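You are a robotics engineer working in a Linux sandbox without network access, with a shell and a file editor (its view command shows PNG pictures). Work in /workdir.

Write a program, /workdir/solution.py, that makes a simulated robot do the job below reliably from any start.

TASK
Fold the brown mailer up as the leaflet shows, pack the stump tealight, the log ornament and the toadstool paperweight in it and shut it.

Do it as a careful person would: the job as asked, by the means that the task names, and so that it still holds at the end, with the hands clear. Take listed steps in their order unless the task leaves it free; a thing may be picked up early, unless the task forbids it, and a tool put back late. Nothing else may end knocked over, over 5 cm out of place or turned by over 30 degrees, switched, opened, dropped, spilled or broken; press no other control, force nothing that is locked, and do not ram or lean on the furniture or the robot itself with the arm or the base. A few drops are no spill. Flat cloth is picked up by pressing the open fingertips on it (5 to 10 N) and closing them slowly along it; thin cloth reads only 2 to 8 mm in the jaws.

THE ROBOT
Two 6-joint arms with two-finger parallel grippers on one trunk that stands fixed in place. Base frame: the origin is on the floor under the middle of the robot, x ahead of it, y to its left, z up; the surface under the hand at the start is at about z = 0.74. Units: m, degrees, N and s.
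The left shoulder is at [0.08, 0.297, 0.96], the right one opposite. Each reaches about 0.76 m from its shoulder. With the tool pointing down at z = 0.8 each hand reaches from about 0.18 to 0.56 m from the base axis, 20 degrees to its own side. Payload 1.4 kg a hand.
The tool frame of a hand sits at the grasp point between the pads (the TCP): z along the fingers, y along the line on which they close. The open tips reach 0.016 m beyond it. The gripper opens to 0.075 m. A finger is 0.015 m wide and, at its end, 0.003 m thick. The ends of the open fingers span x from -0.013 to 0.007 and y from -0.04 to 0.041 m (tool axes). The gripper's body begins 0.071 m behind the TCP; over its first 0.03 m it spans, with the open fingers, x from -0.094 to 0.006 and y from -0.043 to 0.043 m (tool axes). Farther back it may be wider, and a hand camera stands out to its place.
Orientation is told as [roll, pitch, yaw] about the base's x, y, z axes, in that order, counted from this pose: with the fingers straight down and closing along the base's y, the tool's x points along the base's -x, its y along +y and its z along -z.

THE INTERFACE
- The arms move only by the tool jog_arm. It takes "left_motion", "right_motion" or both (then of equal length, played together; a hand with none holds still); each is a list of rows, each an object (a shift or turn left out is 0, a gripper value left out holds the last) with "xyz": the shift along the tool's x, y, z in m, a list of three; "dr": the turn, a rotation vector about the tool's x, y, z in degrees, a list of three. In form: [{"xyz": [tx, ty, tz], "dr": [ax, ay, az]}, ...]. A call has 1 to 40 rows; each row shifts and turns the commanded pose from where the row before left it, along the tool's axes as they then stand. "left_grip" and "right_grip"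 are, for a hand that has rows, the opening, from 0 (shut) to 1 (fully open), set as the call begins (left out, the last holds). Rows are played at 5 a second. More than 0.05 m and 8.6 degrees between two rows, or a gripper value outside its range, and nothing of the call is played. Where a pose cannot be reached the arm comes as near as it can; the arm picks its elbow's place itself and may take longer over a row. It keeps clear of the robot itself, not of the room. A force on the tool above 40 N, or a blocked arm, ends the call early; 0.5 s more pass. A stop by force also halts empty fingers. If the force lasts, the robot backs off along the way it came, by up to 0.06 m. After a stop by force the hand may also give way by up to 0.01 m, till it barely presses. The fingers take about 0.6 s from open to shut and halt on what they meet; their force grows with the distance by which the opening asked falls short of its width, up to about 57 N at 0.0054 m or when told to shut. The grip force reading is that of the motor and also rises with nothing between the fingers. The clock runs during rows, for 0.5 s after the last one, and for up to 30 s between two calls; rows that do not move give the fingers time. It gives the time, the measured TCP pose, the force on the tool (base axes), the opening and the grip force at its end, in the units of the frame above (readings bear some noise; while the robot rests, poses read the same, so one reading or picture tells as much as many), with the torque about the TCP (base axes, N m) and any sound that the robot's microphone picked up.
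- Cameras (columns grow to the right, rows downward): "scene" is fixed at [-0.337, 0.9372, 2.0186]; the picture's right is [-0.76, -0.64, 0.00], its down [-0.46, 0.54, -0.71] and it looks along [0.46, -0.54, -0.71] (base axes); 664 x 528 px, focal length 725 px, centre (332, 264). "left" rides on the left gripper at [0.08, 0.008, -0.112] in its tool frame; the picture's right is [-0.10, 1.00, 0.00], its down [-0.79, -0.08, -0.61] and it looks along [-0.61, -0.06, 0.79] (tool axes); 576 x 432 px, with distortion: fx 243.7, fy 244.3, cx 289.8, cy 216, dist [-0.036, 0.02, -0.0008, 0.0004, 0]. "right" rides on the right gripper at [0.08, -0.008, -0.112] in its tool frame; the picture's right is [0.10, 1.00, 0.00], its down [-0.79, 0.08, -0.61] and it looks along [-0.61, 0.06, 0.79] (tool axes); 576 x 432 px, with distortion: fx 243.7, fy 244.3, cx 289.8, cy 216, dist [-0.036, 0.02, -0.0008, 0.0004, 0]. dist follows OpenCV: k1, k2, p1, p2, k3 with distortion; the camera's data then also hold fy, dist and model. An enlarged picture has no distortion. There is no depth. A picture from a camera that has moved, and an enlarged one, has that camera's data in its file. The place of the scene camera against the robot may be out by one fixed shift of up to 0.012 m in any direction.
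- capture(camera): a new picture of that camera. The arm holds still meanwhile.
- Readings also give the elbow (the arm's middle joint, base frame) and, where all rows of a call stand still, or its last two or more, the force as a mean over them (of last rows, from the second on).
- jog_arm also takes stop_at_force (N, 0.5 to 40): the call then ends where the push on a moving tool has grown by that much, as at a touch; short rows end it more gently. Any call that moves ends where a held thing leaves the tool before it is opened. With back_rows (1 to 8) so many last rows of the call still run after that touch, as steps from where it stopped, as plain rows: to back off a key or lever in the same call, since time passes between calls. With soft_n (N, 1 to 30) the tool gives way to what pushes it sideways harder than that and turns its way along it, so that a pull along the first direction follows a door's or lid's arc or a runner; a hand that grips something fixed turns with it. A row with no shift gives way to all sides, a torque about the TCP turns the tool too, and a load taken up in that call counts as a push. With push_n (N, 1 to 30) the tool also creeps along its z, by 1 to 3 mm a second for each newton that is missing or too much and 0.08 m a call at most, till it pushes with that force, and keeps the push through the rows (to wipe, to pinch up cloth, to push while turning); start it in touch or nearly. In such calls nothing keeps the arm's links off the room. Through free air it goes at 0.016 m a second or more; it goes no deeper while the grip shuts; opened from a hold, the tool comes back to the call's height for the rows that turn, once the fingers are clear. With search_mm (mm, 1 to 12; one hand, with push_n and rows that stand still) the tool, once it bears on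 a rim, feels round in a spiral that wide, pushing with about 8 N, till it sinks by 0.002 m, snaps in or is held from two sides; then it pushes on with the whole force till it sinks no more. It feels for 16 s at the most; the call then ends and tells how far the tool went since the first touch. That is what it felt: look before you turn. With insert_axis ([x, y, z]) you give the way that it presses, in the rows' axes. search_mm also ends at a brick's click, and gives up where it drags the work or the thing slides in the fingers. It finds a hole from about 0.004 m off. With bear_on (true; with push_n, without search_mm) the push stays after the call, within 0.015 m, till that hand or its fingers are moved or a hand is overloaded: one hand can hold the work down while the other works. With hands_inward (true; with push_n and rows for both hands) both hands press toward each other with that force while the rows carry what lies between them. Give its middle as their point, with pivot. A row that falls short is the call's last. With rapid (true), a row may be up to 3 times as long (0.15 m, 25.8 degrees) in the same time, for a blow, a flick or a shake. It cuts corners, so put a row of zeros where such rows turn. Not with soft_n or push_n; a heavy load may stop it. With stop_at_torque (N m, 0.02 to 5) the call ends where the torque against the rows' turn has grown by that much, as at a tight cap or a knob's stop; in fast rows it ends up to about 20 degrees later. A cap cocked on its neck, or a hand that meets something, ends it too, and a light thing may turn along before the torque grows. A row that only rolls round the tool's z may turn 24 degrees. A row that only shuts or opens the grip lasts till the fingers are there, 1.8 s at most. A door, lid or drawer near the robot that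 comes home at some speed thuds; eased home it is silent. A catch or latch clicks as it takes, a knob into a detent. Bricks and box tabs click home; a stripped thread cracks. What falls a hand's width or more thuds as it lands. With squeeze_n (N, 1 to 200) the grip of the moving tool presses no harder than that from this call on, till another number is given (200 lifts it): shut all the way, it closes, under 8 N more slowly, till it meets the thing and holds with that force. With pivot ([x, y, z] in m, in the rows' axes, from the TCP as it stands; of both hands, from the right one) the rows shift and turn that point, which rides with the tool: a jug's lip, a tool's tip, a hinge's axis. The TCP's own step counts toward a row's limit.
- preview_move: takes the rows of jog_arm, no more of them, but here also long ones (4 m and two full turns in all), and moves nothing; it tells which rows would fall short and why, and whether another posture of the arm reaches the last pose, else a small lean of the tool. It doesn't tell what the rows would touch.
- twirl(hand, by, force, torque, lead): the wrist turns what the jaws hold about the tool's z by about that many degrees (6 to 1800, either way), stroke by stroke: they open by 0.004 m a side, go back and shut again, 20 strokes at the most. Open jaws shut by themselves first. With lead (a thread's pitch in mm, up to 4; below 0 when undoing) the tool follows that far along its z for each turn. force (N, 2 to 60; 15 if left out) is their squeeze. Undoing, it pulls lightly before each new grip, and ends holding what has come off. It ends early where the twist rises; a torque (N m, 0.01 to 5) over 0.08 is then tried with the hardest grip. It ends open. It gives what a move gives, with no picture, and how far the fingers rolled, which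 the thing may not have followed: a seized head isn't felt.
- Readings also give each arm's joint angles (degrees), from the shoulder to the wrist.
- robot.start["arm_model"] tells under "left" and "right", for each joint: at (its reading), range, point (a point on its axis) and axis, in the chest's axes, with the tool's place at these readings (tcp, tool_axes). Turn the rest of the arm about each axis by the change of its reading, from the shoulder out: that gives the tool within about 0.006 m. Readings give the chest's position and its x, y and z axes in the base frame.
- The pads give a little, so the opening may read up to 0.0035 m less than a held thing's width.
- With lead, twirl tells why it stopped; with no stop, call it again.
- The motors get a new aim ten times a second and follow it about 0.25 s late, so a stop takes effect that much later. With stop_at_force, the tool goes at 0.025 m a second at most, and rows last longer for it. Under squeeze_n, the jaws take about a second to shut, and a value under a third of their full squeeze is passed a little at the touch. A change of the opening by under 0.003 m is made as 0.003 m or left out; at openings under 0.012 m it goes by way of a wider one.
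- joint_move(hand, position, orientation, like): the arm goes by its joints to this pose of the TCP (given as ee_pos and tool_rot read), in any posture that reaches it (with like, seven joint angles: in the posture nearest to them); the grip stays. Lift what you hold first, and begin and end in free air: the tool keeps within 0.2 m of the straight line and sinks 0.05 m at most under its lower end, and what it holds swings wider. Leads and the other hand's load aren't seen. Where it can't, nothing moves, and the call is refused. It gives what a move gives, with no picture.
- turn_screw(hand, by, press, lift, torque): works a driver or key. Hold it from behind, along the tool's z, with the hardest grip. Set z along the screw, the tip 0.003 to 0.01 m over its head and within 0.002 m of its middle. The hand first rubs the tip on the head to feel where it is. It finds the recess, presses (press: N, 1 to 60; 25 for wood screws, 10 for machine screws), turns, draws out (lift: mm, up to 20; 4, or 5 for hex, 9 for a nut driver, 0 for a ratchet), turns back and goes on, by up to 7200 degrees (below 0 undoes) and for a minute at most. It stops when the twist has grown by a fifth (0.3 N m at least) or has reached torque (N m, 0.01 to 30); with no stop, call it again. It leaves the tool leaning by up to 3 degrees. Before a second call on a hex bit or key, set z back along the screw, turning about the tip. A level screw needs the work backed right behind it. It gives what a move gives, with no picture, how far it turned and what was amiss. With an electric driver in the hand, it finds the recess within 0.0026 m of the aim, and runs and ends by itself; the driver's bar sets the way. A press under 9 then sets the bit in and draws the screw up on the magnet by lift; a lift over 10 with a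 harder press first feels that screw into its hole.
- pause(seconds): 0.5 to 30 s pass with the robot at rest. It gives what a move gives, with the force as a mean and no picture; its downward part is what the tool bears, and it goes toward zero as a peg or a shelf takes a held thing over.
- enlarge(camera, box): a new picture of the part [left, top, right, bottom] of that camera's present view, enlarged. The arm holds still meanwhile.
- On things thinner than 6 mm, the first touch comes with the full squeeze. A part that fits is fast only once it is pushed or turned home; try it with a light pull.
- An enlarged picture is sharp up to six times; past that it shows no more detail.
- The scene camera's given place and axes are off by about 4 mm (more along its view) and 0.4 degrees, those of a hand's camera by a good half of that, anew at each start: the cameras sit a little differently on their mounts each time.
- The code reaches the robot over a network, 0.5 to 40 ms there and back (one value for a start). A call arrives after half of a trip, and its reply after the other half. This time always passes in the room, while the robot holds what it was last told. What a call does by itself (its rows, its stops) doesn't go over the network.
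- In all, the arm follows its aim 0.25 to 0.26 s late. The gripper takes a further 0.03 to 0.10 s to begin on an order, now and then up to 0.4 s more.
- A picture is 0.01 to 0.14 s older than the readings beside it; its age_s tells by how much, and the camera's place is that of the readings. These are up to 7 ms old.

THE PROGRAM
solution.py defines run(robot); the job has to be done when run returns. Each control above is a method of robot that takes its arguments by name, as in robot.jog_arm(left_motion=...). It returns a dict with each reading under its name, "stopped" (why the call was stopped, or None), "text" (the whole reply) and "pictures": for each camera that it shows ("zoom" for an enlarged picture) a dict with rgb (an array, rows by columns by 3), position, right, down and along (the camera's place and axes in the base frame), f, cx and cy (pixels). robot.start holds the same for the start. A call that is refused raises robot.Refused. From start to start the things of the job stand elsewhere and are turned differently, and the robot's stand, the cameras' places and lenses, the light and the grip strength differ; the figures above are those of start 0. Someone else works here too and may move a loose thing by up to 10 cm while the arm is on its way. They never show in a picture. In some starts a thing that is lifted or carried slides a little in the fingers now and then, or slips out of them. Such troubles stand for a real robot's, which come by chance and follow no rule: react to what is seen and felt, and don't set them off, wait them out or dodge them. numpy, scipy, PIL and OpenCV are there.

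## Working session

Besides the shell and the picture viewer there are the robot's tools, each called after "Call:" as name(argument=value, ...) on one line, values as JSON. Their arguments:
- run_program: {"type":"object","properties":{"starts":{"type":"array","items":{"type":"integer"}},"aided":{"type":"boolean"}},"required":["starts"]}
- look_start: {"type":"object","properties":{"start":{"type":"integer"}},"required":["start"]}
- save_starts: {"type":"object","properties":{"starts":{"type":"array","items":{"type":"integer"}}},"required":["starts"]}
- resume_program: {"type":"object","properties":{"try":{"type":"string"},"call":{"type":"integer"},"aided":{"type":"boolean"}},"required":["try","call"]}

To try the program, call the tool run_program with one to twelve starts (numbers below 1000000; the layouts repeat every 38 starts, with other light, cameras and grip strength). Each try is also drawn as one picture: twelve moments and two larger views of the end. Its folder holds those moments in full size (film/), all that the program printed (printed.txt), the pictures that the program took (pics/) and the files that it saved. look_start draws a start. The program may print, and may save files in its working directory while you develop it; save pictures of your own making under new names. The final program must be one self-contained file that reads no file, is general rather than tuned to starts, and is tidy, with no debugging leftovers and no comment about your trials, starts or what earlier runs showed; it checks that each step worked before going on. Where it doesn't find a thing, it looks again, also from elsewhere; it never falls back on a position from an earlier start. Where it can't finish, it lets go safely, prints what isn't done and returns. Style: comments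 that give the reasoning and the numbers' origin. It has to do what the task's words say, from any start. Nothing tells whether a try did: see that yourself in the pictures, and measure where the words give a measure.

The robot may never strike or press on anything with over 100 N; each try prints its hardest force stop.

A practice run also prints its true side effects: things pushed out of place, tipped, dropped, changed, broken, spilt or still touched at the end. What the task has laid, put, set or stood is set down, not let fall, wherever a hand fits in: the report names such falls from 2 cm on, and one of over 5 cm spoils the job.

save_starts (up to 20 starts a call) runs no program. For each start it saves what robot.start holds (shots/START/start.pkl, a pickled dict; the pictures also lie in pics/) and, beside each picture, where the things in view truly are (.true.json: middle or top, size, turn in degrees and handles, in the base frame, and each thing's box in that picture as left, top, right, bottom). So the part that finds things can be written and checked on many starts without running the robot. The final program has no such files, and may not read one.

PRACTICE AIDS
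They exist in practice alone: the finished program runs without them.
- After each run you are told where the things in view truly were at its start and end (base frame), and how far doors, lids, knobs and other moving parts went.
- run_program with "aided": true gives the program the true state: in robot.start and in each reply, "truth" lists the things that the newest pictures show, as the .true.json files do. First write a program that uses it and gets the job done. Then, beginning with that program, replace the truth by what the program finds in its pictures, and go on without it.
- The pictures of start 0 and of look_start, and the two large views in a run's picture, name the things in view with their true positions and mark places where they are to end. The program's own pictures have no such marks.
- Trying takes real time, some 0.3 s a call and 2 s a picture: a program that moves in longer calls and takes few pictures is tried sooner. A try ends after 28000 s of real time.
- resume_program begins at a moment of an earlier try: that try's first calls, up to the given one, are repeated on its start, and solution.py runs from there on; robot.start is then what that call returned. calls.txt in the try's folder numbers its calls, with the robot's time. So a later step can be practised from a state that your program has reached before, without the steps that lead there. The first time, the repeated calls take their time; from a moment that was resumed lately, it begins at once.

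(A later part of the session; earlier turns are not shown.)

```bash
cd /workdir; cat src/g_fold.py
```

```text
# --------------------------------------------------------------------- folding

PAD = np.array([0, 12.5, 17.5])         # the inner corner of the outer fingertip, with the fingers 25 mm open
HEEL = np.array([4, 0, 16.5])           # the tips' edge on the camera's side
BAR = np.array([6, 0, -67.5])           # where the fingers' carrier bridges the gap between them
TCP = np.zeros(3)
END = {'left': '-', 'right': '+'}       # the box's end on each hand's side while the lid is at the far side


def toward(angle):
    return np.array([cos(angle), sin(angle)])


def upright(angle):
    """(ahead, up) along a panel that has turned by angle from upright toward the robot."""
    return np.array([-sin(angle), cos(angle)])


class Folder(Porter):
    """The moves of the folding. Each begins and ends with the hands clear of the card.

    A crease springs back to about half of the largest angle that it has been bent to, so every
    one that has to stand by itself is bent nearly flat first."""

    def __init__(self, robot):
        super().__init__(robot)
        self.lid_hand = self.front_hand = self.clamped = None

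    def sideways(self):
        return abs(wrap(self.mailer[2] + 90)) > 45

    def over_lid(self, hand):
        """The way in over the standing lid while that is on the hand's side. Only a leaning hand gets this high."""
        return [self.at(hand, 0, 190, 245, 0, 25, 35), self.at(hand, 20, -25, 245, 0, 35, 20), self.at(hand, 10, -30, 170, -10, 25, 0)]

    def raised(self, hand):
        """The hand's pose lifted so far that it clears the walls and the flaps."""
        return lifted(self.goal[hand], max(0, TABLE + 125 - self.goal[hand][0][2]))

    def stand_by(self):
        """Up, then aside, with the cameras on the mailer."""
        origin = np.r_[self.mailer[:2].clip((370, -60), (470, 60)), TABLE]
        paths = {}
        for hand in HANDS:
            paths[hand] = [self.raised(hand)]
            if hand == self.lid_hand and self.sideways() and self.angle('back') > 45 and self.spot(hand)[1] < 60:
                paths[hand] = self.over_lid(hand)[::-1]
            R = attitude(-45 * SIDE[hand], 25, -15 * SIDE[hand])
            paths[hand].append((origin + (-30, 220 * SIDE[hand], 200) - R @ TIP, R))
        self.move(paths)

    def withdraw(self):
        """After a move that went wrong: let go and get clear. The hand that moved last goes first,
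        while the other one still holds the mailer; fingers that may lie under a flap draw back."""
        for hand in sorted(HANDS, key=lambda hand: hand not in self.last_moved):
            self.settle(hand)
            p, R = self.goal[hand]
            with suppress(Missed):
                self.move({}, grip={hand: min(75, self.opening(hand) + 16)}, rest=3)
            with suppress(Missed):
                self.move({hand: [(p - 60 * abs(R[2, 1]) * R[:, 2], R)]}, step=15)
            with suppress(Missed):
                self.move({hand: [self.raised(hand)]}, step=20)

    # ----------------------------------------------------------- moving the card

    def route(self, target):
        """Places (x, y, yaw) from where the mailer is to target, 20 mm or 6 degrees apart, clear of the leaflet."""
        start = self.mailer
        count = int(max(np.linalg.norm(target[:2] - start[:2]) / 20, abs(target[2] - start[2]) / 6)) + 1
        route = np.linspace(start, target, count + 1)
        for place in route[1:-1]:
            points = card_points(place, self.belief.angles())
            place[0] -= max(0, (points[:, 0] + 20 - self.rear_at(points[:, 1])).max())
        return route

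    @staticmethod
    def dragging(hand, point, force=np.zeros(3)):
        # Close in, the hand leans back to keep its camera off the chest; far out, it leans ahead for reach.
        R = attitude(0, np.interp(point[0], (250, 360, 450, 560), (-20, 15, 15, 35)), -25 * SIDE[hand])
        return pressing(hand, (point - R @ TIP, R), TIP, force)

    def drag_paths(self, route, reserve):
        """For each hand the path of a spot on the card, such that both can follow the route farthest."""
        spots = np.array([(u, v, CARD) for u in (-60, 0, 60) for v in (-85, 0, 85, 165, 240)]
                         + [(s * u, v, CARD) for s in (1, -1) for u, v in ((122, 0), (188, 0), (112, 82), (112, -82))], float)
        paths, points = np.stack([laid(spots, place) for place in route], 1), hand_points(0)

        def room(hand, spot):
            pose = self.dragging(hand, spot)
            return min(self.room(hand, (pose, lifted(pose, 50)), points), self.inside_table(spot) - 25)
        rooms = {hand: np.array([[room(hand, spot) for spot in path] for path in paths]) for hand in HANDS}
        best = (0, None)
        for i, left in enumerate(paths):
            for j, right in enumerate(paths):
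                # 75 mm sideways between the tips let the wrists clear each other.
                slack = np.min([rooms['left'][i], rooms['right'][j], (left[:, 1] - right[:, 1] - 75) / 4], 0)
                count = np.argmin(np.r_[slack > reserve, False])
                apart = np.linalg.norm(spots[i] - spots[j])
                if count > 1 and apart > 160:
                    score = count + slack[:count].min() / 20 + min(apart, 280) / 600
                    if score > best[0]:
                        best = score, {'left': left[:count], 'right': right[:count]}
        if best[1] is None:
            raise Failed('reach the mailer with both hands')
        return best[1]

    def slide_blank(self, target, reserve):
        """Pressed fingertips grip the card better than the table does, so it follows them."""
        route = self.route(target)
        paths = self.drag_paths(route, reserve)

        def both(index, heights, load=0):
            return {hand: [self.dragging(hand, path[index] + z * UP, -load * UP) for z in heights] for hand, path in paths.items()}
        self.move(both(0, (80, 14)), grip={hand: 0 for hand in HANDS})
        self.move(both(0, (2,)), step=6)
        self.move(both(0, (2,), 4), step=6)
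        self.move({hand: [self.dragging(hand, p, 4 * (.5 * unit(p - before) - UP)) for before, p in zip(path, path[1:])]
                   for hand, path in paths.items()}, step=20, rest=1)
        self.move(both(-1, (8, 90)))
        self.belief.reset(self.belief.at['mailer'], route[len(paths['left']) - 1], [15, 15, 8])

    def shift_box(self, target):
        """Take the standing front wall between the fingers and move the box by it."""
        hand = self.lid_hand if self.sideways() else 'left' if target[1] + self.mailer[1] > 0 else 'right'
        route, points = self.route(target), hand_points(40)

        def pose(u, lean, place, v=-54, z=30):
            R = rz(place[2]) @ attitude(90 - 90 * SIDE[hand], lean)
            return laid(np.array([u * SIDE[hand], v, z]), place) - R @ TIP, R
        grip = max((partial(pose, u, lean) for lean in (15, 25, 35) for u in (30, 0, -30)),
                   key=lambda grip: min(5, self.room(hand, [grip(place, z=z) for place in route for z in (30, 80)], points)))
        above = -54 - 50 * cos(self.angle('front'))
        way = self.over_lid(hand) if self.sideways() else [grip(route[0], above, 130)]
        self.go_to([OTHER[hand]], *LOOKOUTS[0])
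        self.move({hand: way + [grip(route[0], above, 80)]}, grip={hand: 40})
        self.move({hand: [grip(route[0], above), grip(route[0])]}, step=15)
        self.pinch(hand, 30, 1, 5)
        self.move({hand: [grip(place, z=36) for place in route] + [grip(target)]}, step=25, swing=6)
        self.move({}, grip={hand: 30}, rest=2)
        self.belief.reset(self.belief.at['mailer'], target, [8, 8, 3])
        self.move({hand: [grip(target, z=100)]})

    # ---------------------------------------------------- the front and back walls

    def on_arc(self, hand, ahead, crease, angle, radius, roll, tip=TIP, gap=0, along=0, across=0):
        """A pose at a panel that stands at angle on a crease, which runs ahead at out = crease. The tip
        is radius from the crease and gap under the panel; it pushes along the panel and across it."""
        out, z = (crease, CARD / 2) + radius * toward(angle) + gap * toward(angle - 90)
        return self.at(hand, ahead, out, z, 0, 0, roll, tip, (0, *(across * toward(angle + 90) - along * toward(angle))))

    def catch_edge(self, hand, ahead, edge, push):
        """Press a pad against the cut edge of card that lies flat. No finger gets under it, but the
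        pad's friction takes it up."""
        def pad(out, z, inward=0, down=0):
            return self.at(hand, ahead, out, z, 0, 0, 20, PAD, (0, -inward, -down))
        self.move({hand: [pad(edge + 15, 100), pad(edge + 20, 50), pad(edge + 7, 12)]}, grip={hand: 25})
        self.move({hand: [pad(edge + 7, 1, 0, 2)]}, step=5)
        self.move({hand: [pad(edge, 1, *force) for force in ((3, 4), (6, 4), (push, 3), (push, 1))]}, step=8)

    def start_walls(self, attempt):
        """Bend the back and the front crease enough for a finger to get under the lid and the front wall.

        The front wall is too short to be raised by its edge against its crease. So the base is tipped
        up with it, about the back crease, until the fingers can take the wall by its faces."""
        holder, hand, lane, push = self.lid_hand, self.front_hand, -28, 10 + 2 * attempt      # beside the thumb notch

        def anchor(out, z, force=None):
            return self.at(holder, lane, out, z, 90, 30, force=force)

        def by_edge(angle, radius=165, roll=20, along=0, across=0):
            return self.on_arc(hand, lane, -54, angle, radius, roll, PAD, 0, along, across)

        def by_faces(crease, angle, radius):
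            return self.on_arc(hand, lane, crease, angle, radius, 62, TCP)
        self.move({holder: [anchor(72, 90), anchor(72, 14)]}, grip={holder: 60})
        self.move({holder: [anchor(72, 3), anchor(72, 5, (0, -5, -22))]}, step=7, swing=3)
        self.measure(('base', 'back'), hands=[hand])
        if self.angle('base') < 8:
            self.catch_edge(hand, lane, 112, push)
            self.move({hand: [by_edge(a, along=push, across=min(1.5, a / 6)) for a in (1, 4, 10, 20, 32, 45, 56)]}, step=45)
            self.move({hand: [by_edge(45, along=5), by_edge(35, along=3), by_edge(27), by_edge(27, 190, 30)]}, step=20)
            self.expect({'base': 13, 'back': 13})
            self.measure(('base', 'back'), hands=[hand])
            if self.angle('base') < 7:
                raise Missed
        tilt = self.angle('base') + self.angle('front') * 45 / 153
        self.move({hand: [by_faces(-54, tilt, 205)]}, grip={hand: 40})
        self.move({hand: [by_faces(-54, tilt, 153)]}, step=20)
        self.pinch(hand, 30, 1, 5)
        self.move({holder: [anchor(72, 12), anchor(97, 90)]})
        self.move({hand: [self.at(hand, lane, *((54, CARD / 2) + 45 * toward(a)), 0, 0, 90 - a, TCP, (0, 0, -4))
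                          for a in (30, 40, 52)]}, step=10)
        self.move({hand: [by_faces(54, 28, 45)]}, step=10)
        self.move({}, grip={hand: 25}, rest=2)
        self.move({hand: [by_faces(54, 28, 95)]})
        self.expect({'front': 21, 'base': self.angle('back') / 2})

    def overbend(self, hand, lane, radius, roll, far_enough):
        """Press a wall on, nearly down to the base, and let it come back. From 135 degrees on its ears
        bear on the side flaps and bend back, which is why the force has to grow."""
        for force in (7, 10, 13, 15, 17, 19, 21, 23):
            self.move({hand: [self.on_arc(hand, lane, 54, min(117 + 3.3 * force, 168), radius, roll, gap=3, across=force)]}, step=10)
            _, out, z = self.spot(hand)
            if np.degrees(np.arctan2(z - CARD / 2, out - 54)) > far_enough:
                break
        self.move({hand: [self.on_arc(hand, lane, 54, a, 45, 45, gap=3) for a in (145, 125, 105, 85, 70)]}, step=15)

    def back_wall(self, _):
        """Scoop up the lid by its far end, then slide down it to the back wall."""
        holder, hand = self.front_hand, self.lid_hand

        def hold(out, z, roll=54, force=None):
            return self.at(holder, 0, out, z, 0, 0, roll, force=force)
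        self.move({holder: [hold(120, 90, 45), hold(32, 70), hold(32, 18)]}, grip={holder: 0})
        self.move({holder: [hold(32, 3), hold(32, 5, force=(0, -1, -22))]}, step=7, swing=3)
        self.move({hand: [self.at(hand, 0, out, z, 0, 0, 45) for out, z in ((310, 110), (295, 25), (250, 12))]}, grip={hand: 0})
        spiral = ((15, 195), (30, 195), (45, 195), (60, 195), (75, 190), (85, 150), (90, 100), (92, 45))
        self.move({hand: [self.on_arc(hand, 0, 54, a, r, 45, gap=3, across=150 / r) for a, r in spiral]}, step=25)
        self.move({hand: [self.on_arc(hand, 0, 54, a, 42, 45, gap=3, across=4.5) for a in (105, 125)]}, step=12)
        self.overbend(hand, 0, 46, 35, 155.5)
        self.move({hand: [self.at(hand, 0, 140, 60, 0, 0, 45), self.at(hand, 0, 200, 100, 0, 0, 45)]}, step=25)
        self.expect({'back': 84, 'back ear+': -25, 'back ear-': -25})
        self.expect({'base': 0}, .2)
        self.move({holder: [hold(30, 12, 50), hold(100, 60, 48)]})

    def front_wall(self, _):
        holder, hand, lane = self.lid_hand, self.front_hand, 60      # the hands pass each other

        def hold(out, z, force=None):
            return self.at(holder, -10, out, z, -25, 22, 0, force=force)
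        self.move({holder: self.over_lid(holder) + [hold(-25, 35), hold(24, 18)],
                   hand: [self.at(hand, lane, 150, 60, 0, 0, 48)]}, grip={holder: 0, hand: 0})
        self.move({holder: [hold(24, 3), hold(24, 5, (0, -1, -22))]}, step=7, swing=3)
        self.move({hand: [self.at(hand, lane, 125, 10, 0, 0, 48), self.at(hand, lane, 99, 7, 0, 0, 48)]}, step=20)
        arc = ((15, 42), (30, 44), (45, 48), (60, 52), (75, 54), (90, 54), (110, 52), (125, 50))
        self.move({hand: [self.on_arc(hand, lane, 54, a, r, 55, gap=3, across=4.5) for a, r in arc]}, step=12)
        self.overbend(hand, lane, 48, 52, 149)
        self.move({hand: [self.at(hand, lane, 140, 80, 0, 0, 40), self.at(hand, 0, 230, 140, 0, 10, 30)]}, step=25)
        self.expect({'front': 82, 'front ear+': -17, 'front ear-': -17})
        self.move({holder: [hold(22, 20), hold(-15, 80)]})

    # --------------------------------------------------- the ears and the side walls

    @contextmanager
    def base_held(self, hand):
        """Press the shut fingertips on the base, between the walls."""
        def hold(z, force=None):
            return self.at(hand, -8, 40, z, 0, 30, 12, force=force)
        self.move({hand: [self.at(hand, -15, 150, 150, 5, 25, 12), hold(110), hold(18)]}, grip={hand: 0})
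        self.move({hand: [hold(4), hold(6, (0, 0, -22))]}, step=12, swing=3)
        yield
        self.move({hand: [hold(10)]}, step=20)
        self.move({hand: [self.at(hand, -12, 42, 100, 0, 30, 12), self.at(hand, -25, 170, 135, 0, 25, 15)]})

    def ear(self, hand, wall):
        """Sweep an ear round until it nearly lies on its wall."""
< truncated lines 260-278 >
...nd: [pose(angle, 2.5) for angle in (start, 5, 20, 40, 60, 80)]}, step=12)
        # The back wall gives way by more than the front one, as its lid pulls it outward.
        self.move({hand: [pose(angle, 2.5) for angle in (100, 120, 140, 155, 165)] + [pose(172, 4)] * (sign > 0)}, step=12)
        self.move({hand: [pose(angle) for angle in (140, 110, 80, 60)] + [pose(60, 0, 60, 60, 10, 25)]}, step=15)
        self.expect({crease: 86, wall: self.angle(wall) - 8})

    def ears(self, hand, _):
        with self.base_held(OTHER[hand]):
            for wall in ('back', 'front'):          # the other way round, the hand would open the front ear again
                if self.angle(wall + ' ear' + END[hand]) < EAR_IN:
                    self.ear(hand, wall)

    def on_side(self, hand, outer, inner, roll, tip=TIP, force=0, gap=3, radius=40):
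        """A pose under the inner wall, with the outer wall at its angle and the inner wall turned on by inner."""
        out, z = ((93.3, CARD / 2) + 59 * toward(outer) + 6.7 * toward(outer + .6 * inner)
                  + radius * toward(outer + inner) - gap * toward(outer + inner + 90))
        return self.at(hand, 0, out, z, 0, min(30, outer / 2.5), roll, tip, (0, *(force * toward(outer + inner + 90))))

    def side_angles(self, hand):
        """The outer wall's angle, and by how much the inner wall is turned on from it."""
        return self.angle('outer' + END[hand]), self.angle('top' + END[hand]) + self.angle('inner' + END[hand])

    def raise_side(self, hand, attempt):
        """Bend the inner wall up by its edge, get under it and bring the outer wall upright against the ears."""
        end, push = END[hand], 11 + attempt

        def pad(out, z, roll=20, inward=0):
            return self.at(hand, 0, out, z, 0, 0, roll, PAD, (0, -inward, 0))
        with self.base_held(OTHER[hand]):
            if sum(self.side_angles(hand)) < 15:
                self.catch_edge(hand, 0, 216.5, push)
                arc = ((2, 1), (8, 1), (20, 1), (35, .9), (48, .7), (60, .55), (70, .45))
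                self.move({hand: [pad(154 + 61 * cos(a), CARD / 2 + 60 * sin(a), 20, share * push) for a, share in arc]}, step=20)
                self.move({hand: [pad(195, 50), pad(225, 55), pad(250, 85, 30)]}, step=20)
                self.expect({'top' + end: 5, 'inner' + end: 23}, 3)
                self.measure('inner' + end, hands=[hand])
            if sum(self.side_angles(hand)) >= 15:
                self.move({hand: [self.at(hand, 0, out, z, 0, 0, 50) for out, z in ((255, 70), (245, 20), (200, 10))]},
                          grip={hand: 0}, step=20)
                arc = ((0, 25, 38), (4, 45, 27), (15, 55, 25), (30, 55, 25), (45, 55, 25), (60, 55, 25), (75, 52, 25), (92, 48, 25))
                self.move({hand: [self.on_side(hand, outer, inner, 50, force=1.5, radius=radius) for outer, inner, radius in arc]}, step=15)
                self.move({hand: [self.on_side(hand, outer, 25, 50, radius=30) for outer in (80, 60, 45, 35)]
                           + [self.at(hand, 0, 220, 70, 0, 15, 55), self.at(hand, -20, 225, 140, 0, 15, 30)]}, step=25)
                self.expect({'outer' + end: 38})

    @contextmanager
    def front_clamped(self, hand):
        """Grip the front wall and press the box down by it. This also keeps that wall upright."""
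        def grip(z, ahead=-54, out=45):
            return self.at(hand, ahead, out, z, 90, 35, 0)
        above = -54 - 40 * cos(self.angle('front'))
        self.move({hand: [self.at(hand, above, 150, 125, 70, 25, 0), grip(95, above, 60)]}, grip={hand: 40})
        self.move({hand: [grip(27, above), grip(27)]}, step=25)
        self.pinch(hand, 45, 1, 5)
        self.expect({'front': 90}, 2)
        self.clamped = hand, grip(27)
        self.brace(0, 18)
        yield
        self.brace(0, 0)
        self.move({}, grip={hand: 30}, rest=2)
        self.move({hand: [grip(95, out=60), self.at(hand, -50, 170, 140, 70, 20, 0)]})

    def brace(self, inward, down):
        hand, pose = self.clamped
        self.move({hand: [pressing(hand, pose, TIP, self.bench()[0] @ (0, -SIDE[hand] * inward, -down))]}, step=15, swing=4)

    def straighten_back(self, hand):
        """Draw the back wall upright by its wing. While it leans, its ear's corner stands under the side wall's top."""
        def pose(ahead, out, z=108):
            return self.at(hand, ahead, out, z, 0, 20, 45)
        self.move({hand: [pose(20, 190, 135), pose(130, 175, 115), pose(130, 105)]}, grip={hand: 0})
        self.move({hand: [pose(46, 105)]}, step=15)
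        self.move({hand: [pose(85, 105), pose(85, 175, 125), pose(20, 190, 135)]}, step=25)
        self.expect({'back': 87})

    def crease_top(self, hand):
        """Bend the narrow top of the side wall over with a flat finger. Left to itself the next crease
        gives first, and the tabs then never reach their slots."""
        outer, inner = self.side_angles(hand)

        def press(out, z, inward=0, down=0):
            return self.at(hand, 0, out, z, 0, 30, 55, force=(0, -inward, -down))
        self.move({hand: [self.at(hand, 0, 225, 115, 0, 15, 50), self.on_side(hand, outer, inner, 55, gap=25, radius=22),
                          self.on_side(hand, outer, inner, 55, gap=6, radius=18)]}, grip={hand: 0})
        self.move({hand: [self.on_side(hand, angle, inner + more, 55, force=force, radius=18)
                          for angle, more, force in ((55, 3, 1), (72, 6, 2), (90, 12, 3))]}, step=15)
        for stage in ((77, 76, 4, 4), (73, 68, 5, 9), (70, 60, 4, 15), (70, 57, 3, 22)):
            self.move({hand: [press(*stage)]}, step=15)
        self.move({hand: [press(72, 68), press(100, 85), press(160, 85), self.at(hand, 0, 215, 100, 0, 15, 55)]}, step=25)
        self.expect({'outer' + END[hand]: 50, 'top' + END[hand]: 49, 'inner' + END[hand]: 35})

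    def roll_side(self, hand):
        """Take the side wall between the open fingers. The lower one brings the outer wall upright before
        the upper one rolls the inner wall down, which would else catch on the ears."""
        def fork(outer, radius, roll, lean=30, ahead=0, gap=2, force=4):
            out, z = (93.3, CARD / 2) + radius * toward(outer) + gap * toward(outer - 90)
            return self.at(hand, ahead, out, z, 0, lean, roll, (0, 22, 17.5), (0, *(force * toward(outer + 90))))
        self.move({hand: [self.at(hand, 0, 225, 110, 0, 15, 55), fork(22, 95, 62, 22, force=0), fork(45, 48, 62, 25, gap=14, force=0)]},
                  grip={hand: 44})
        self.move({hand: [fork(60, 46, 60), fork(75, 44, 57), fork(90, 42, 55)]}, step=12)
        self.move({hand: [fork(90, 40, 40), fork(90, 34, 20, 40, 15), fork(90, 27, 0, 52, 32)]}, step=12, swing=6)
        self.expect({'inner' + END[hand]: 45})

    def press_side(self, hand):
        """Squeeze the two walls together, with the ridge free to rise: the tabs then ride over the base to
        their slots. The hand leans so far that the bar behind its fingers can press them in."""
        def astride(z, down=0):
            return self.at(hand, -39, 88, z, 0, 52, -8, BAR, (0, 0, -down))
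        clicks = self.clicks
        for z, squeeze in ((69, 35), (75, 57)):
            self.move({hand: [astride(z)]}, step=12)
            self.move({}, grip={hand: 0}, rest=8, squeeze_n=squeeze)
            if self.opening(hand) < 17:     # three layers of card and some air
                break
        else:
            raise Missed
        self.move({hand: [astride(62, 26)]}, step=12)
        for opening, squeeze in ((0, 12), (0, 5), (20, 57)):    # the inner wall slides down as the grip eases
            if self.clicks == clicks:
                self.move({}, grip={hand: opening}, rest=4, squeeze_n=squeeze)
        self.move({hand: [astride(63, 4)]}, step=20)
        self.move({}, grip={hand: 30}, rest=2)
        if self.clicks == clicks:
            self.move({hand: [astride(63, 22), astride(63, 4)]}, step=12)
        if self.clicks > clicks:
            self.expect({panel + END[hand]: 90 for panel in ('outer', 'top', 'inner', 'front ear', 'back ear')} | {'back': 88}, 2)
        self.move({hand: [astride(68), astride(135), self.at(hand, -40, 190, 140, 30, 20, 10)]}, step=25)

    def lock_side(self, hand, _):
        with self.front_clamped(OTHER[hand]):
            if self.angle('back') < 82:
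                self.straighten_back(hand)
            if self.side_angles(hand)[1] < 55:
                self.crease_top(hand)
            self.roll_side(hand)
            self.press_side(hand)

    # -------------------------------------------------------------------- the lid

    def hinge(self):
        """(ahead, z) of the lid's crease."""
        return (54, CARD / 2) + 59 * toward(self.angle('back'))

    def wing(self, hand, _):
        """Sweep a wing round with one finger, then pinch it flat on the lid."""
        lid, finger = self.hinge()[0] + 1, np.array([0, -30.5, 16])

        def sweep(angle, gap=3, radius=36):
            return self.at(hand, lid - radius * sin(angle) + gap * cos(angle), 82.2 + radius * cos(angle) + gap * sin(angle),
                           102, 90, 68, 0, finger)

        def astride(out):
            return self.at(hand, lid - 2, out, 102, 90, 68, 0)
        with self.front_clamped(OTHER[hand]):
            self.move({hand: [self.at(hand, 20, 210, 125, 80, 50, 0), sweep(0, 22, 90), sweep(0, 22)]}, grip={hand: 58})
            for angle in (15, 45, 75, 105, 128):
                self.steer(hand, sweep(angle), finger, (-3 * cos(angle), -3 * sin(angle), 0), 5, step=14)
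            self.relax(hand)
            self.move({hand: [astride(52)]}, step=10)
            self.move({}, grip={hand: 0}, rest=9, squeeze_n=15)
            self.expect({'wing' + END[hand]: 93 if 4.5 < self.opening(hand) < 9 else 45})
            self.move({}, grip={hand: 58}, rest=2)
            self.move({hand: [astride(75), astride(150), self.at(hand, -20, 200, 135, 70, 35, 0)]}, step=20)

    @contextmanager
    def pinned(self, hand):
        """Press on the top of a side wall, where the lid does not come down."""
        def pin(z, force=None):
            return self.at(hand, 0, 91, z, 0, 20, 42, force=force)
        self.move({hand: [self.at(hand, -10, 165, 130, 0, 20, 42), pin(82)]}, grip={hand: 0})
        self.steer(hand, pin(68), TIP, (0, 0, 0), 2, step=10)
        self.move({hand: [pin(61), pin(63, (0, 0, -22))]}, step=7, swing=3)
        yield
        self.relax(hand)
        self.move({hand: [pin(66)]}, step=12)
        self.move({hand: [self.at(hand, -10, 130, 105, 0, 20, 42)]})

    def crease_tuck(self, hand):
        """Grip the tuck flap and bend it to 130 degrees. The wrist turns only so far, so the lid leans back meanwhile."""
        def grip(lid, tuck, radius=29, out=-20):
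            ahead, z = self.hinge() + 105 * upright(lid) + radius * upright(lid + tuck)
            return self.at(hand, ahead, out, z, 90, 40, -(lid + tuck))

        def back(lid):      # what the lid's crease asks for
            return np.array([3.7 * cos(lid), 0, 3.7 * sin(lid)])
        lid, tuck = self.angle('lid'), self.angle('tuck')
        self.move({hand: [self.at(hand, 30, 190, 215, 85, 50, 0), self.at(hand, self.hinge()[0], 90, 225, 90, 45, 0), grip(lid, tuck, 60)]},
                  grip={hand: 45})
        self.move({hand: [grip(lid, tuck)]}, step=15)
        self.pinch(hand, 40, 1, 5)
        self.move({hand: [pressing(hand, grip(lid, tuck), TIP, self.bench()[0] @ back(lid))
                          for lid, tuck in ((-3, 22), (-12, 52), (-25, 85), (-36, 110))]}, step=15)
        self.steer(hand, grip(-47, 131), TIP, back(-47), 4, step=12)
        self.relax(hand)
        self.move({hand: [grip(-33, 100), grip(-18, 72)]}, step=15)
        self.move({}, grip={hand: 30}, rest=2)
        self.expect({'lid': -18, 'tuck': 67})
        self.move({hand: [grip(-18, 70, 72, 10), self.at(hand, 40, 25, 220, 90, 50, -25)]}, step=25)

    def lower_lid(self, hand):
        """Push the lid over from behind, so that it comes to rest about a third shut."""
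        def on_lid(lid, lever, gap=3, moment=0):
            ahead, z = self.hinge() + lever * upright(lid) + gap * upright(lid - 90)
            push = moment / lever * upright(lid + 90)
            return self.at(hand, ahead, 8, z, 90, 48, 0, HEEL, (push[0], 0, push[1]))
        self.move({hand: [self.at(hand, 115, 20, 200, 90, 58, 0), self.at(hand, 118, 12, 135, 90, 50, 0)]}, grip={hand: 0})
        self.move({hand: [on_lid(lid, lever, 4, 300) for lid, lever in ((-20, 75), (-5, 75), (10, 75), (25, 72), (42, 68), (54, 65))]}, step=15)
        self.steer(hand, on_lid(65, 65), HEEL, np.insert(3.4 * upright(155), 1, 0), 3, step=10)
        self.relax(hand)
        self.move({hand: [on_lid(lid, 65) for lid in (55, 40, 25)] + [self.at(hand, 20, 10, 170, 90, 48, 0)]}, step=15)
        self.expect({'lid': 33})

    def tuck_in(self, hand):
        """With one finger on the lid and one on the tuck flap, fold the flap well under, turn the two
        about the lid's crease till the flap is behind the front wall, and press the lid home."""
        def astride(lid, tuck, on_tuck, on_lid, above=0):
            ridge = self.hinge() + 105 * upright(lid)
            near = ridge + on_tuck * upright(lid + tuck) + 2 * upright(lid + tuck - 90)
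            far = ridge - on_lid * upright(lid) + 2.5 * upright(lid - 90)
            (ahead, z), span = (near + far) / 2, far - near
            return self.at(hand, ahead, 8, z + above, 90, 48, -np.degrees(np.arctan2(span[1], span[0])), HEEL), np.linalg.norm(span)

        def press(lid, tilt, force=None, gap=2.5):
            ahead, z = self.hinge() + 50 * upright(lid) + gap * upright(lid - 90)
            return self.at(hand, ahead, 8, z, 90, 48, -tilt, HEEL + (0, 35, 0), force)
        self.move({hand: [astride(self.angle('lid'), 67, 42, 42, above)[0] for above in (35, 4)]}, grip={hand: 72}, step=20)
        for *stage, ahead, down in ((48, 67, 43, 41, -1, 2), (48, 85, 43, 45, 0, 2), (48, 102, 42, 50, 1, 2),
                                    (49, 118, 40, 55, 1, 2), (59, 118, 40, 55, 0, 3), (70, 118, 40, 55, 0, 3)):
            pose, opening = astride(*stage)
            self.steer(hand, pose, HEEL, (ahead, 0, -down), 2.5, reach=15, grip={hand: opening}, step=8)
        self.relax(hand)
        self.move({hand: [press(lid, tilt, (-1, 0, -down)) for lid, tilt, down in ((72, 20, 6), (75, 5, 6), (82, 0, 8), (90, 0, 12))]},
                  grip={hand: 70}, step=6, swing=6)
        self.expect({'lid': 90, 'tuck': 90}, 3)
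        self.move({hand: [press(90, 0, gap=3), press(90, 0, gap=25), self.at(hand, -20, 190, 150, 60, 30, 0)]}, step=15, rest=10)

    def shut(self, _):
        with self.pinned('left'):
            if self.angle('tuck') < 50:
                self.crease_tuck('right')
            if self.angle('lid') < 25:
                self.lower_lid('right')
            self.tuck_in('right')
```

```bash
cd /workdir; cat src/h_job.py; cat src/d_motion.py
```

```text
# --------------------------------------------------------------------- the job

EAR_IN = 65


class Job(Folder):
    """The steps in the leaflet's order, each checked in pictures and tried again if need be."""

    def survey(self, *doubtful):
        """Look the mailer and the things over; again from closer by if the mailer is not where it was."""
        for _ in range(3):
            with suppress(Missed):
                self.stand_by()
            before = self.mailer
            views, share = self.measure(*doubtful)
            if share > .85 and np.linalg.norm(self.mailer[:2] - before[:2]) < 30:
                self.note_things(views)
                return
        raise Failed('make out how the mailer lies')

    def achieve(self, what, action, done, doubtful=(), station=None, tries=4):
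        for attempt in range(tries):
            if station is not None:
                self.bring(station)
            try:
                action(attempt)
            except Missed:
                self.withdraw()
            self.survey(*doubtful)
            if done():
                return
        raise Failed(what)

    def plan_stations(self):
        """Where the mailer is worked on. The arms bend a crease well only if it runs ahead between
        them, so the lid first lies to the side that is nearer, and then away from the robot."""
        self.lid_hand = 'left' if self.mailer[2] > -90 else 'right'
        self.front_hand, side = OTHER[self.lid_hand], SIDE[self.lid_hand]
        edge = min(x for x in range(100, 600, 5) if self.inside_table((x, 0)) > 0)
        foot = self.rear_at(np.arange(-100, 101, 5)).min()
        # A side flap reaches 220 mm from the middle, and the base 93 mm.
        self.first = np.array([max(min(390, foot - 235), edge + 95, 350), -35 * side, 90 * side - 90.])
        self.second = np.array([max(420, edge + 85), 0, -90.])

    def zone(self, station):
        """Points of the table that the card and the low hands will still pass over."""
        places = list(self.route(station))
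        lanes = [(self.second, y) for y in range(-270, 271, 30)]
        if station is self.first:
            places += list(np.linspace(self.first, self.second, 12))
            lanes += [(self.first, y * SIDE[self.lid_hand]) for y in range(-240, 331, 30)]
        angles = {} if station is self.first else self.belief.angles()
        card = np.concatenate([card_points(place, angles)[::3] for place in places])
        hands = [place[:2] + (x, y) for place, y in lanes for x in (-45, 0, 45)]
        return cKDTree(np.r_[card[card[:, 2] < TABLE + 30, :2], hands])

    def handle(self, name, action):
        """Do something with a thing. If that goes wrong, get clear and look for it again."""
        try:
            action()
        except Missed:
            with suppress(Missed):
                self.put_back(name)
            self.withdraw()
            if name not in self.packed and not self.search(name):
                raise Failed('find the ' + name)

    def clear_way(self, station):
        zone = self.zone(station)
        for _ in range(10):
            gaps = {name: zone.query(place[:2])[0] for name, place in self.things.items()}
            in_way = [name for name in gaps if gaps[name] < 50]
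            if not in_way:
                return
            name = max(in_way, key=lambda name: abs(self.things[name][1]))
            self.handle(name, lambda: self.park(name, zone))
            self.survey()
        raise Failed('clear the table for the folding')

    def bring(self, station, slack=(35, 35, 10)):
        """Have the mailer at its station, with the things out of the way."""
        reserve = 0
        for _ in range(7):
            self.clear_way(station)
            if (abs(self.mailer - station) < slack).all():
                return
            try:
                if self.angle('back') < 30:
                    self.slide_blank(station, reserve)
                elif self.angle('front') > 55 and self.angle('lid') < 15:
                    self.shift_box(station)
                else:
                    return
            except Missed:
                self.withdraw()
                reserve = min(reserve + 3, 9)
            self.survey()
        raise Failed('move the mailer to where both arms reach it')

    def put_in(self, name):
        for _ in range(6):
            self.bring(self.second)
            if self.packing(name, self.things[name], self.obstacles(name))[0] < 0:
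                self.handle(name, lambda: self.park(name, self.zone(self.second)))
            else:
                self.handle(name, lambda: self.pack(name))
            self.survey()
            if name in self.packed:
                return
        raise Failed('pack the ' + name)

    def set_up(self):
        self.settle(*HANDS)
        self.calibrate()
        self.explore()
        self.share_out()
        self.plan_stations()
        self.survey()
        self.bring(self.first, (15, 20, 5))

    def walls(self):
        angle = self.angle
        self.achieve('start the front and back walls', self.start_walls, lambda: angle('front') > 12 and angle('back') > 6,
                     (('base', 'back'), 'base', 'front'), self.first)
        self.achieve('fold the back wall up', self.back_wall, lambda: angle('back') > 65, ('back', 'back ear+', 'back ear-'), self.first)
        self.achieve('fold the front wall up', self.front_wall, lambda: angle('front') > 65, ('front', 'front ear+', 'front ear-'))
        self.bring(self.second, (20, 20, 5))

    def all_ears(self):
        for hand in HANDS:
            ears = 'back ear' + END[hand], 'front ear' + END[hand]
            self.achieve('fold the ears in', partial(self.ears, hand), lambda: min(map(self.angle, ears)) > EAR_IN,
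                         (*ears, 'front', 'back'), self.second)

    def outer_walls(self):
        for hand in HANDS:
            side = 'outer' + END[hand], 'inner' + END[hand]
            self.achieve('fold the outer walls up', partial(self.raise_side, hand), lambda: self.angle(side[0]) > 22, side, self.second, 6)

    def inner_walls(self):
        for hand in HANDS[::-1]:
            side, clicks = ('outer' + END[hand], 'inner' + END[hand]), self.clicks
            self.achieve('roll the inner walls down', partial(self.lock_side, hand),
                         lambda: self.clicks > clicks and self.angle(side[0]) > 80, side[:1], self.second)

    def contents(self):
        for name in SHAPES:
            self.put_in(name)

    def wings(self):
        for hand in HANDS[::-1]:
            wing = 'wing' + END[hand]
            self.achieve('fold the wings in', partial(self.wing, hand), lambda: self.angle(wing) > 78, (wing,), self.second)

    def lid(self):
        self.achieve('shut the lid', self.shut, lambda: self.angle('lid') > 84, ('lid', 'tuck'), self.second)

    STEPS = ('set_up', 'walls', 'all_ears', 'outer_walls', 'inner_walls', 'contents', 'wings', 'lid')


def run(robot):
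    job = Job(robot)
    try:
        for step in job.STEPS:
            getattr(job, step)()
    except Failed as failure:
        job.withdraw()
        print('Not done: could not', failure)


# ---------------------------------------------------------------------- motion

class Failed(Exception):
    """A step that could not be done."""


class Missed(Exception):
    """An attempt that went wrong on the way: a move was stopped, or the fingers are empty."""


# Degrees by which each joint gives way to 1 N m, servo and structure together.
GIVE = np.array([.7, .75, .7, 4.3, 4.5, 5.5])
# Points of the hand in the tool frame. The tips touch a surface about 2 mm before their nominal 16.
TIP = np.array([0., 0., 18.])


def lifted(pose, height):
    return pose[0] + height * UP, pose[1]


def pressing(hand, pose, point, force):
    """The command under which the soft arm stands at pose while this point of the tool exerts force."""
    p, R = pose
    solution = joints(hand, p, R)
    if solution is None:
        return pose
    contact = p + R @ point
    for give, pivot, axis in list(zip(GIVE, *solution[1:]))[::-1]:
        Q = turn(axis * give * (axis @ cross(contact - pivot, force)) / 1000)
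        p, R = pivot + Q @ (p - pivot), Q @ R
    return p, R


class Rig:
    """The robot, commanded in true poses."""

    def __init__(self, robot):
        self.robot, self.reply = robot, robot.start
        self.belief = Belief()
        self.scene0 = robot.start.get('pictures', {}).get('scene')
        self.rng = np.random.default_rng(0)
        self.command = {hand: tool_reading(self.reply, hand) for hand in HANDS}    # the robot keeps this between calls
        self.goal = {hand: self.pose(hand) for hand in HANDS}
        self.trim = {hand: np.zeros(3) for hand in HANDS}
        self.clicks, self.last_moved = 0, HANDS

    def pose(self, hand):
        return self.belief.true_pose(hand, *tool_reading(self.reply, hand))

    def force(self, hand):
        return np.array(self.reply.get(hand + '_mean force', self.reply[hand + '_contact_force']))

    def opening(self, hand):
        return self.reply[hand + '_width'] * 1000

    def move(self, paths, step=40, swing=8, grip=None, rest=0, **options):
        """Take the hands through their lists of poses, in step with each other. step and swing are the
        mm and degrees of a row, which lasts 0.2 s; grip gives openings in mm."""
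        grip = grip or {}
        hands = self.last_moved = [hand for hand in HANDS if hand in paths or hand in grip]
        if grip:
            options.setdefault('squeeze_n', 200)        # lifts the limit of an earlier call
        dense = {hand: [self.goal[hand]] for hand in hands}
        for k in range(max([len(path) for path in paths.values()], default=0)):
            legs = {hand: (dense[hand][-1], paths[hand][k] if k < len(paths.get(hand, ())) else dense[hand][-1])
                    for hand in hands}
            count = max(max(np.linalg.norm(b[0] - a[0]) / step, np.linalg.norm(turn_vector(a[1].T @ b[1])) / swing)
                        for a, b in legs.values())
            count = max(1, int(np.ceil(count - .01)))
            for hand, (a, b) in legs.items():
                dense[hand] += [blend(a, b, (i + 1) / count) for i in range(count)]
        rows = {}
        for hand in hands:
            rows[hand] = self.rows(hand, dense[hand], hand in paths) + [{'xyz': [0, 0, 0]}] * rest
            rows[hand] = rows[hand] or [{'xyz': [0, 0, 0]}]
        for first in range(0, len(rows[hands[0]]), 40):
            call = {hand + '_motion': rows[hand][first:first + 40] for hand in hands}
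            call.update({hand + '_grip': width / 75 for hand, width in grip.items()})
            self.reply = self.robot.jog_arm(**call, **options)
            self.clicks += self.reply['text'].partition('heard:')[2].count('click')
            if self.reply['stopped'] or 'out of reach' in self.reply['text']:
                self.settle(*hands)
                raise Missed

    def rows(self, hand, poses, moving):
        """Rows through the poses after the first. What the belief has changed since the last call,
        and with it the reading that belongs to the first pose, is spread over them."""
        if not moving:
            return [{'xyz': [0, 0, 0]}] * (len(poses) - 1)
        readings = [self.belief.read_pose(hand, p + self.trim[hand], R) for p, R in poses]
        p, R = self.command[hand]
        shift, twist = p - readings[0][0], turn_vector(R @ readings[0][1].T)
        rows = []
        for k, (q, Q) in enumerate(readings[1:], 1):
            left = max(0, 1 - k / min(len(poses) - 1, 6))
            q, Q = q + left * shift, turn(left * twist) @ Q
            move, spin = R.T @ (q - p), turn_vector(R.T @ Q)
            # A row may not exceed 50 mm or 8.6 degrees; what is cut off goes into the next.
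            move, spin = move * min(1, 49 / (np.linalg.norm(move) + 1e-9)), spin * min(1, 8.55 / (np.linalg.norm(spin) + 1e-9))
            rows.append({'xyz': (move / 1000).tolist(), 'dr': spin.tolist()})
            p, R = p + R @ move, R @ turn(spin)
        self.command[hand], self.goal[hand] = (p, R), poses[-1]
        return rows

    def settle(self, *hands):
        """Command the hands to where they stand. That takes their loads off, and after a stop it is
        the only way to know the commanded poses again, from which all rows count."""
        for hand in hands:
            self.command[hand], self.goal[hand] = tool_reading(self.reply, hand), self.pose(hand)
            self.relax(hand)
            with suppress(self.robot.Refused):
                self.reply = self.robot.joint_move(hand=hand, position=list(self.reply[hand + '_ee_pos']),
                                                   orientation=list(self.reply[hand + '_tool_rot']))

    def steer(self, hand, pose, tip, force, tolerance=3., reach=30., tries=2, others=None, **options):
        """Bring a point of the tool to its place in pose while it exerts about this force. Friction in
        the joints and the creases leaves it up to 25 mm behind; it then aims that much farther, up to
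        reach. Returns by how much it still misses."""
        (W, _), mirror = self.bench(), np.array([1, SIDE[hand], 1])
        tip, command = mirror * tip, pressing(hand, pose, mirror * tip, W @ (mirror * force))
        paths = {hand: [command], **(others or {})}
        for attempt in range(tries + 1):
            self.move(paths, **options)
            p, R = self.pose(hand)
            miss = pose[0] + pose[1] @ tip - p - R @ tip
            if np.linalg.norm(miss) < tolerance or attempt == tries:
                return np.linalg.norm(miss)
            self.trim[hand] = (self.trim[hand] + miss).clip(-reach, reach)
            paths, options = {hand: [command]}, {}

    def pinch(self, hand, squeeze, least, most, rest=5):
        """Shut the fingers and make sure, by their opening in mm, that they hold what they should."""
        self.move({}, grip={hand: 0}, rest=rest, squeeze_n=squeeze)
        if not least < self.opening(hand) < most:
            raise Missed

    def relax(self, *hands):
        """Drop what steer has added, over the first rows of the next move."""
        for hand in hands:
            self.trim[hand] = np.zeros(3)

    def look(self, camera, box=None):
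        if box is None:
            picture = self.robot.capture(camera=camera)['pictures'][camera]
        else:
            picture = self.robot.enlarge(camera=camera, box=box)['pictures']['zoom']
        return View(camera, picture, self.reply)

    def scene_box(self, centre, radius):
        """The part of the scene picture that holds a ball around centre."""
        view = View('scene', self.scene0, self.reply)
        c, R, _ = self.belief.camera(view, self.belief.x)
        local = (centre - c) @ R
        half = np.minimum(view.focal[0] * radius / local[2] * np.array([view.width / view.height, 1]), view.centre)
        middle = np.clip(view.pixels(local), half, 2 * view.centre - half)
        return [int(k) for k in (*(middle - half), *(middle + half))]

    def observe(self, view, jitter=1., need=.45):
        """Update the belief from a view, if that bears out enough of the outline. Returns that share."""
        belief = self.belief
        belief.reset(belief.at['jitter'], 0, jitter * np.array([.3, .3, .3, .07, .07, .07]) * (.2 if view.name == 'scene' else 1))
        x = lock_on(belief, view, belief.x.copy(), self.rng)
        fit = fit_outline(belief, view, x, (10, 7, 5, 4, 3, 3))
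        if fit is None:
            return 0
        x, P, outline, support = fit
        share = np.mean(support > .2)
        self.last_fit = outline, support, belief.x.copy(), x
        if share >= need:
            belief.x, belief.P = x, P
        return share

    def place(self, point, R=None):
        """A point, or a pose, of the mailer's frame in the base frame."""
        M, origin = self.belief.frame()
        point = M @ np.asarray(point, float) + origin
        return point if R is None else (point, M @ R)

    def bench(self):
        """The mailer's frame, turned by quarters to lie nearest to the base frame."""
        M, origin = self.belief.frame()
        return M @ rz(-90 * round(self.belief.x[self.belief.at['mailer']][2] / 90)), origin

    def at(self, hand, ahead, out, z, yaw=0, lean=0, roll=0, tip=TIP, force=None):
        """A pose at the mailer, told alike for both hands: ahead is away from the robot and out toward
        the hand's own side. yaw turns the fins inward, roll swings the tips inward. tip is the point of
        the tool that goes to the place, its y outward; force (ahead, out, up) is what it exerts there."""
        W, origin = self.bench()
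        mirror = np.array([1, SIDE[hand], 1])
        R = W @ attitude(-SIDE[hand] * yaw, lean, -SIDE[hand] * roll)
        pose = origin + W @ (mirror * (ahead, out, z)) - R @ (mirror * tip), R
        return pose if force is None else pressing(hand, pose, mirror * tip, W @ (mirror * force))

    def spot(self, hand, tip=TIP):
        """Where a point of the tool is, as (ahead, out, z)."""
        (W, origin), (p, R) = self.bench(), self.pose(hand)
        mirror = np.array([1, SIDE[hand], 1])
        return mirror * (W.T @ (p + R @ (mirror * tip) - origin))
```

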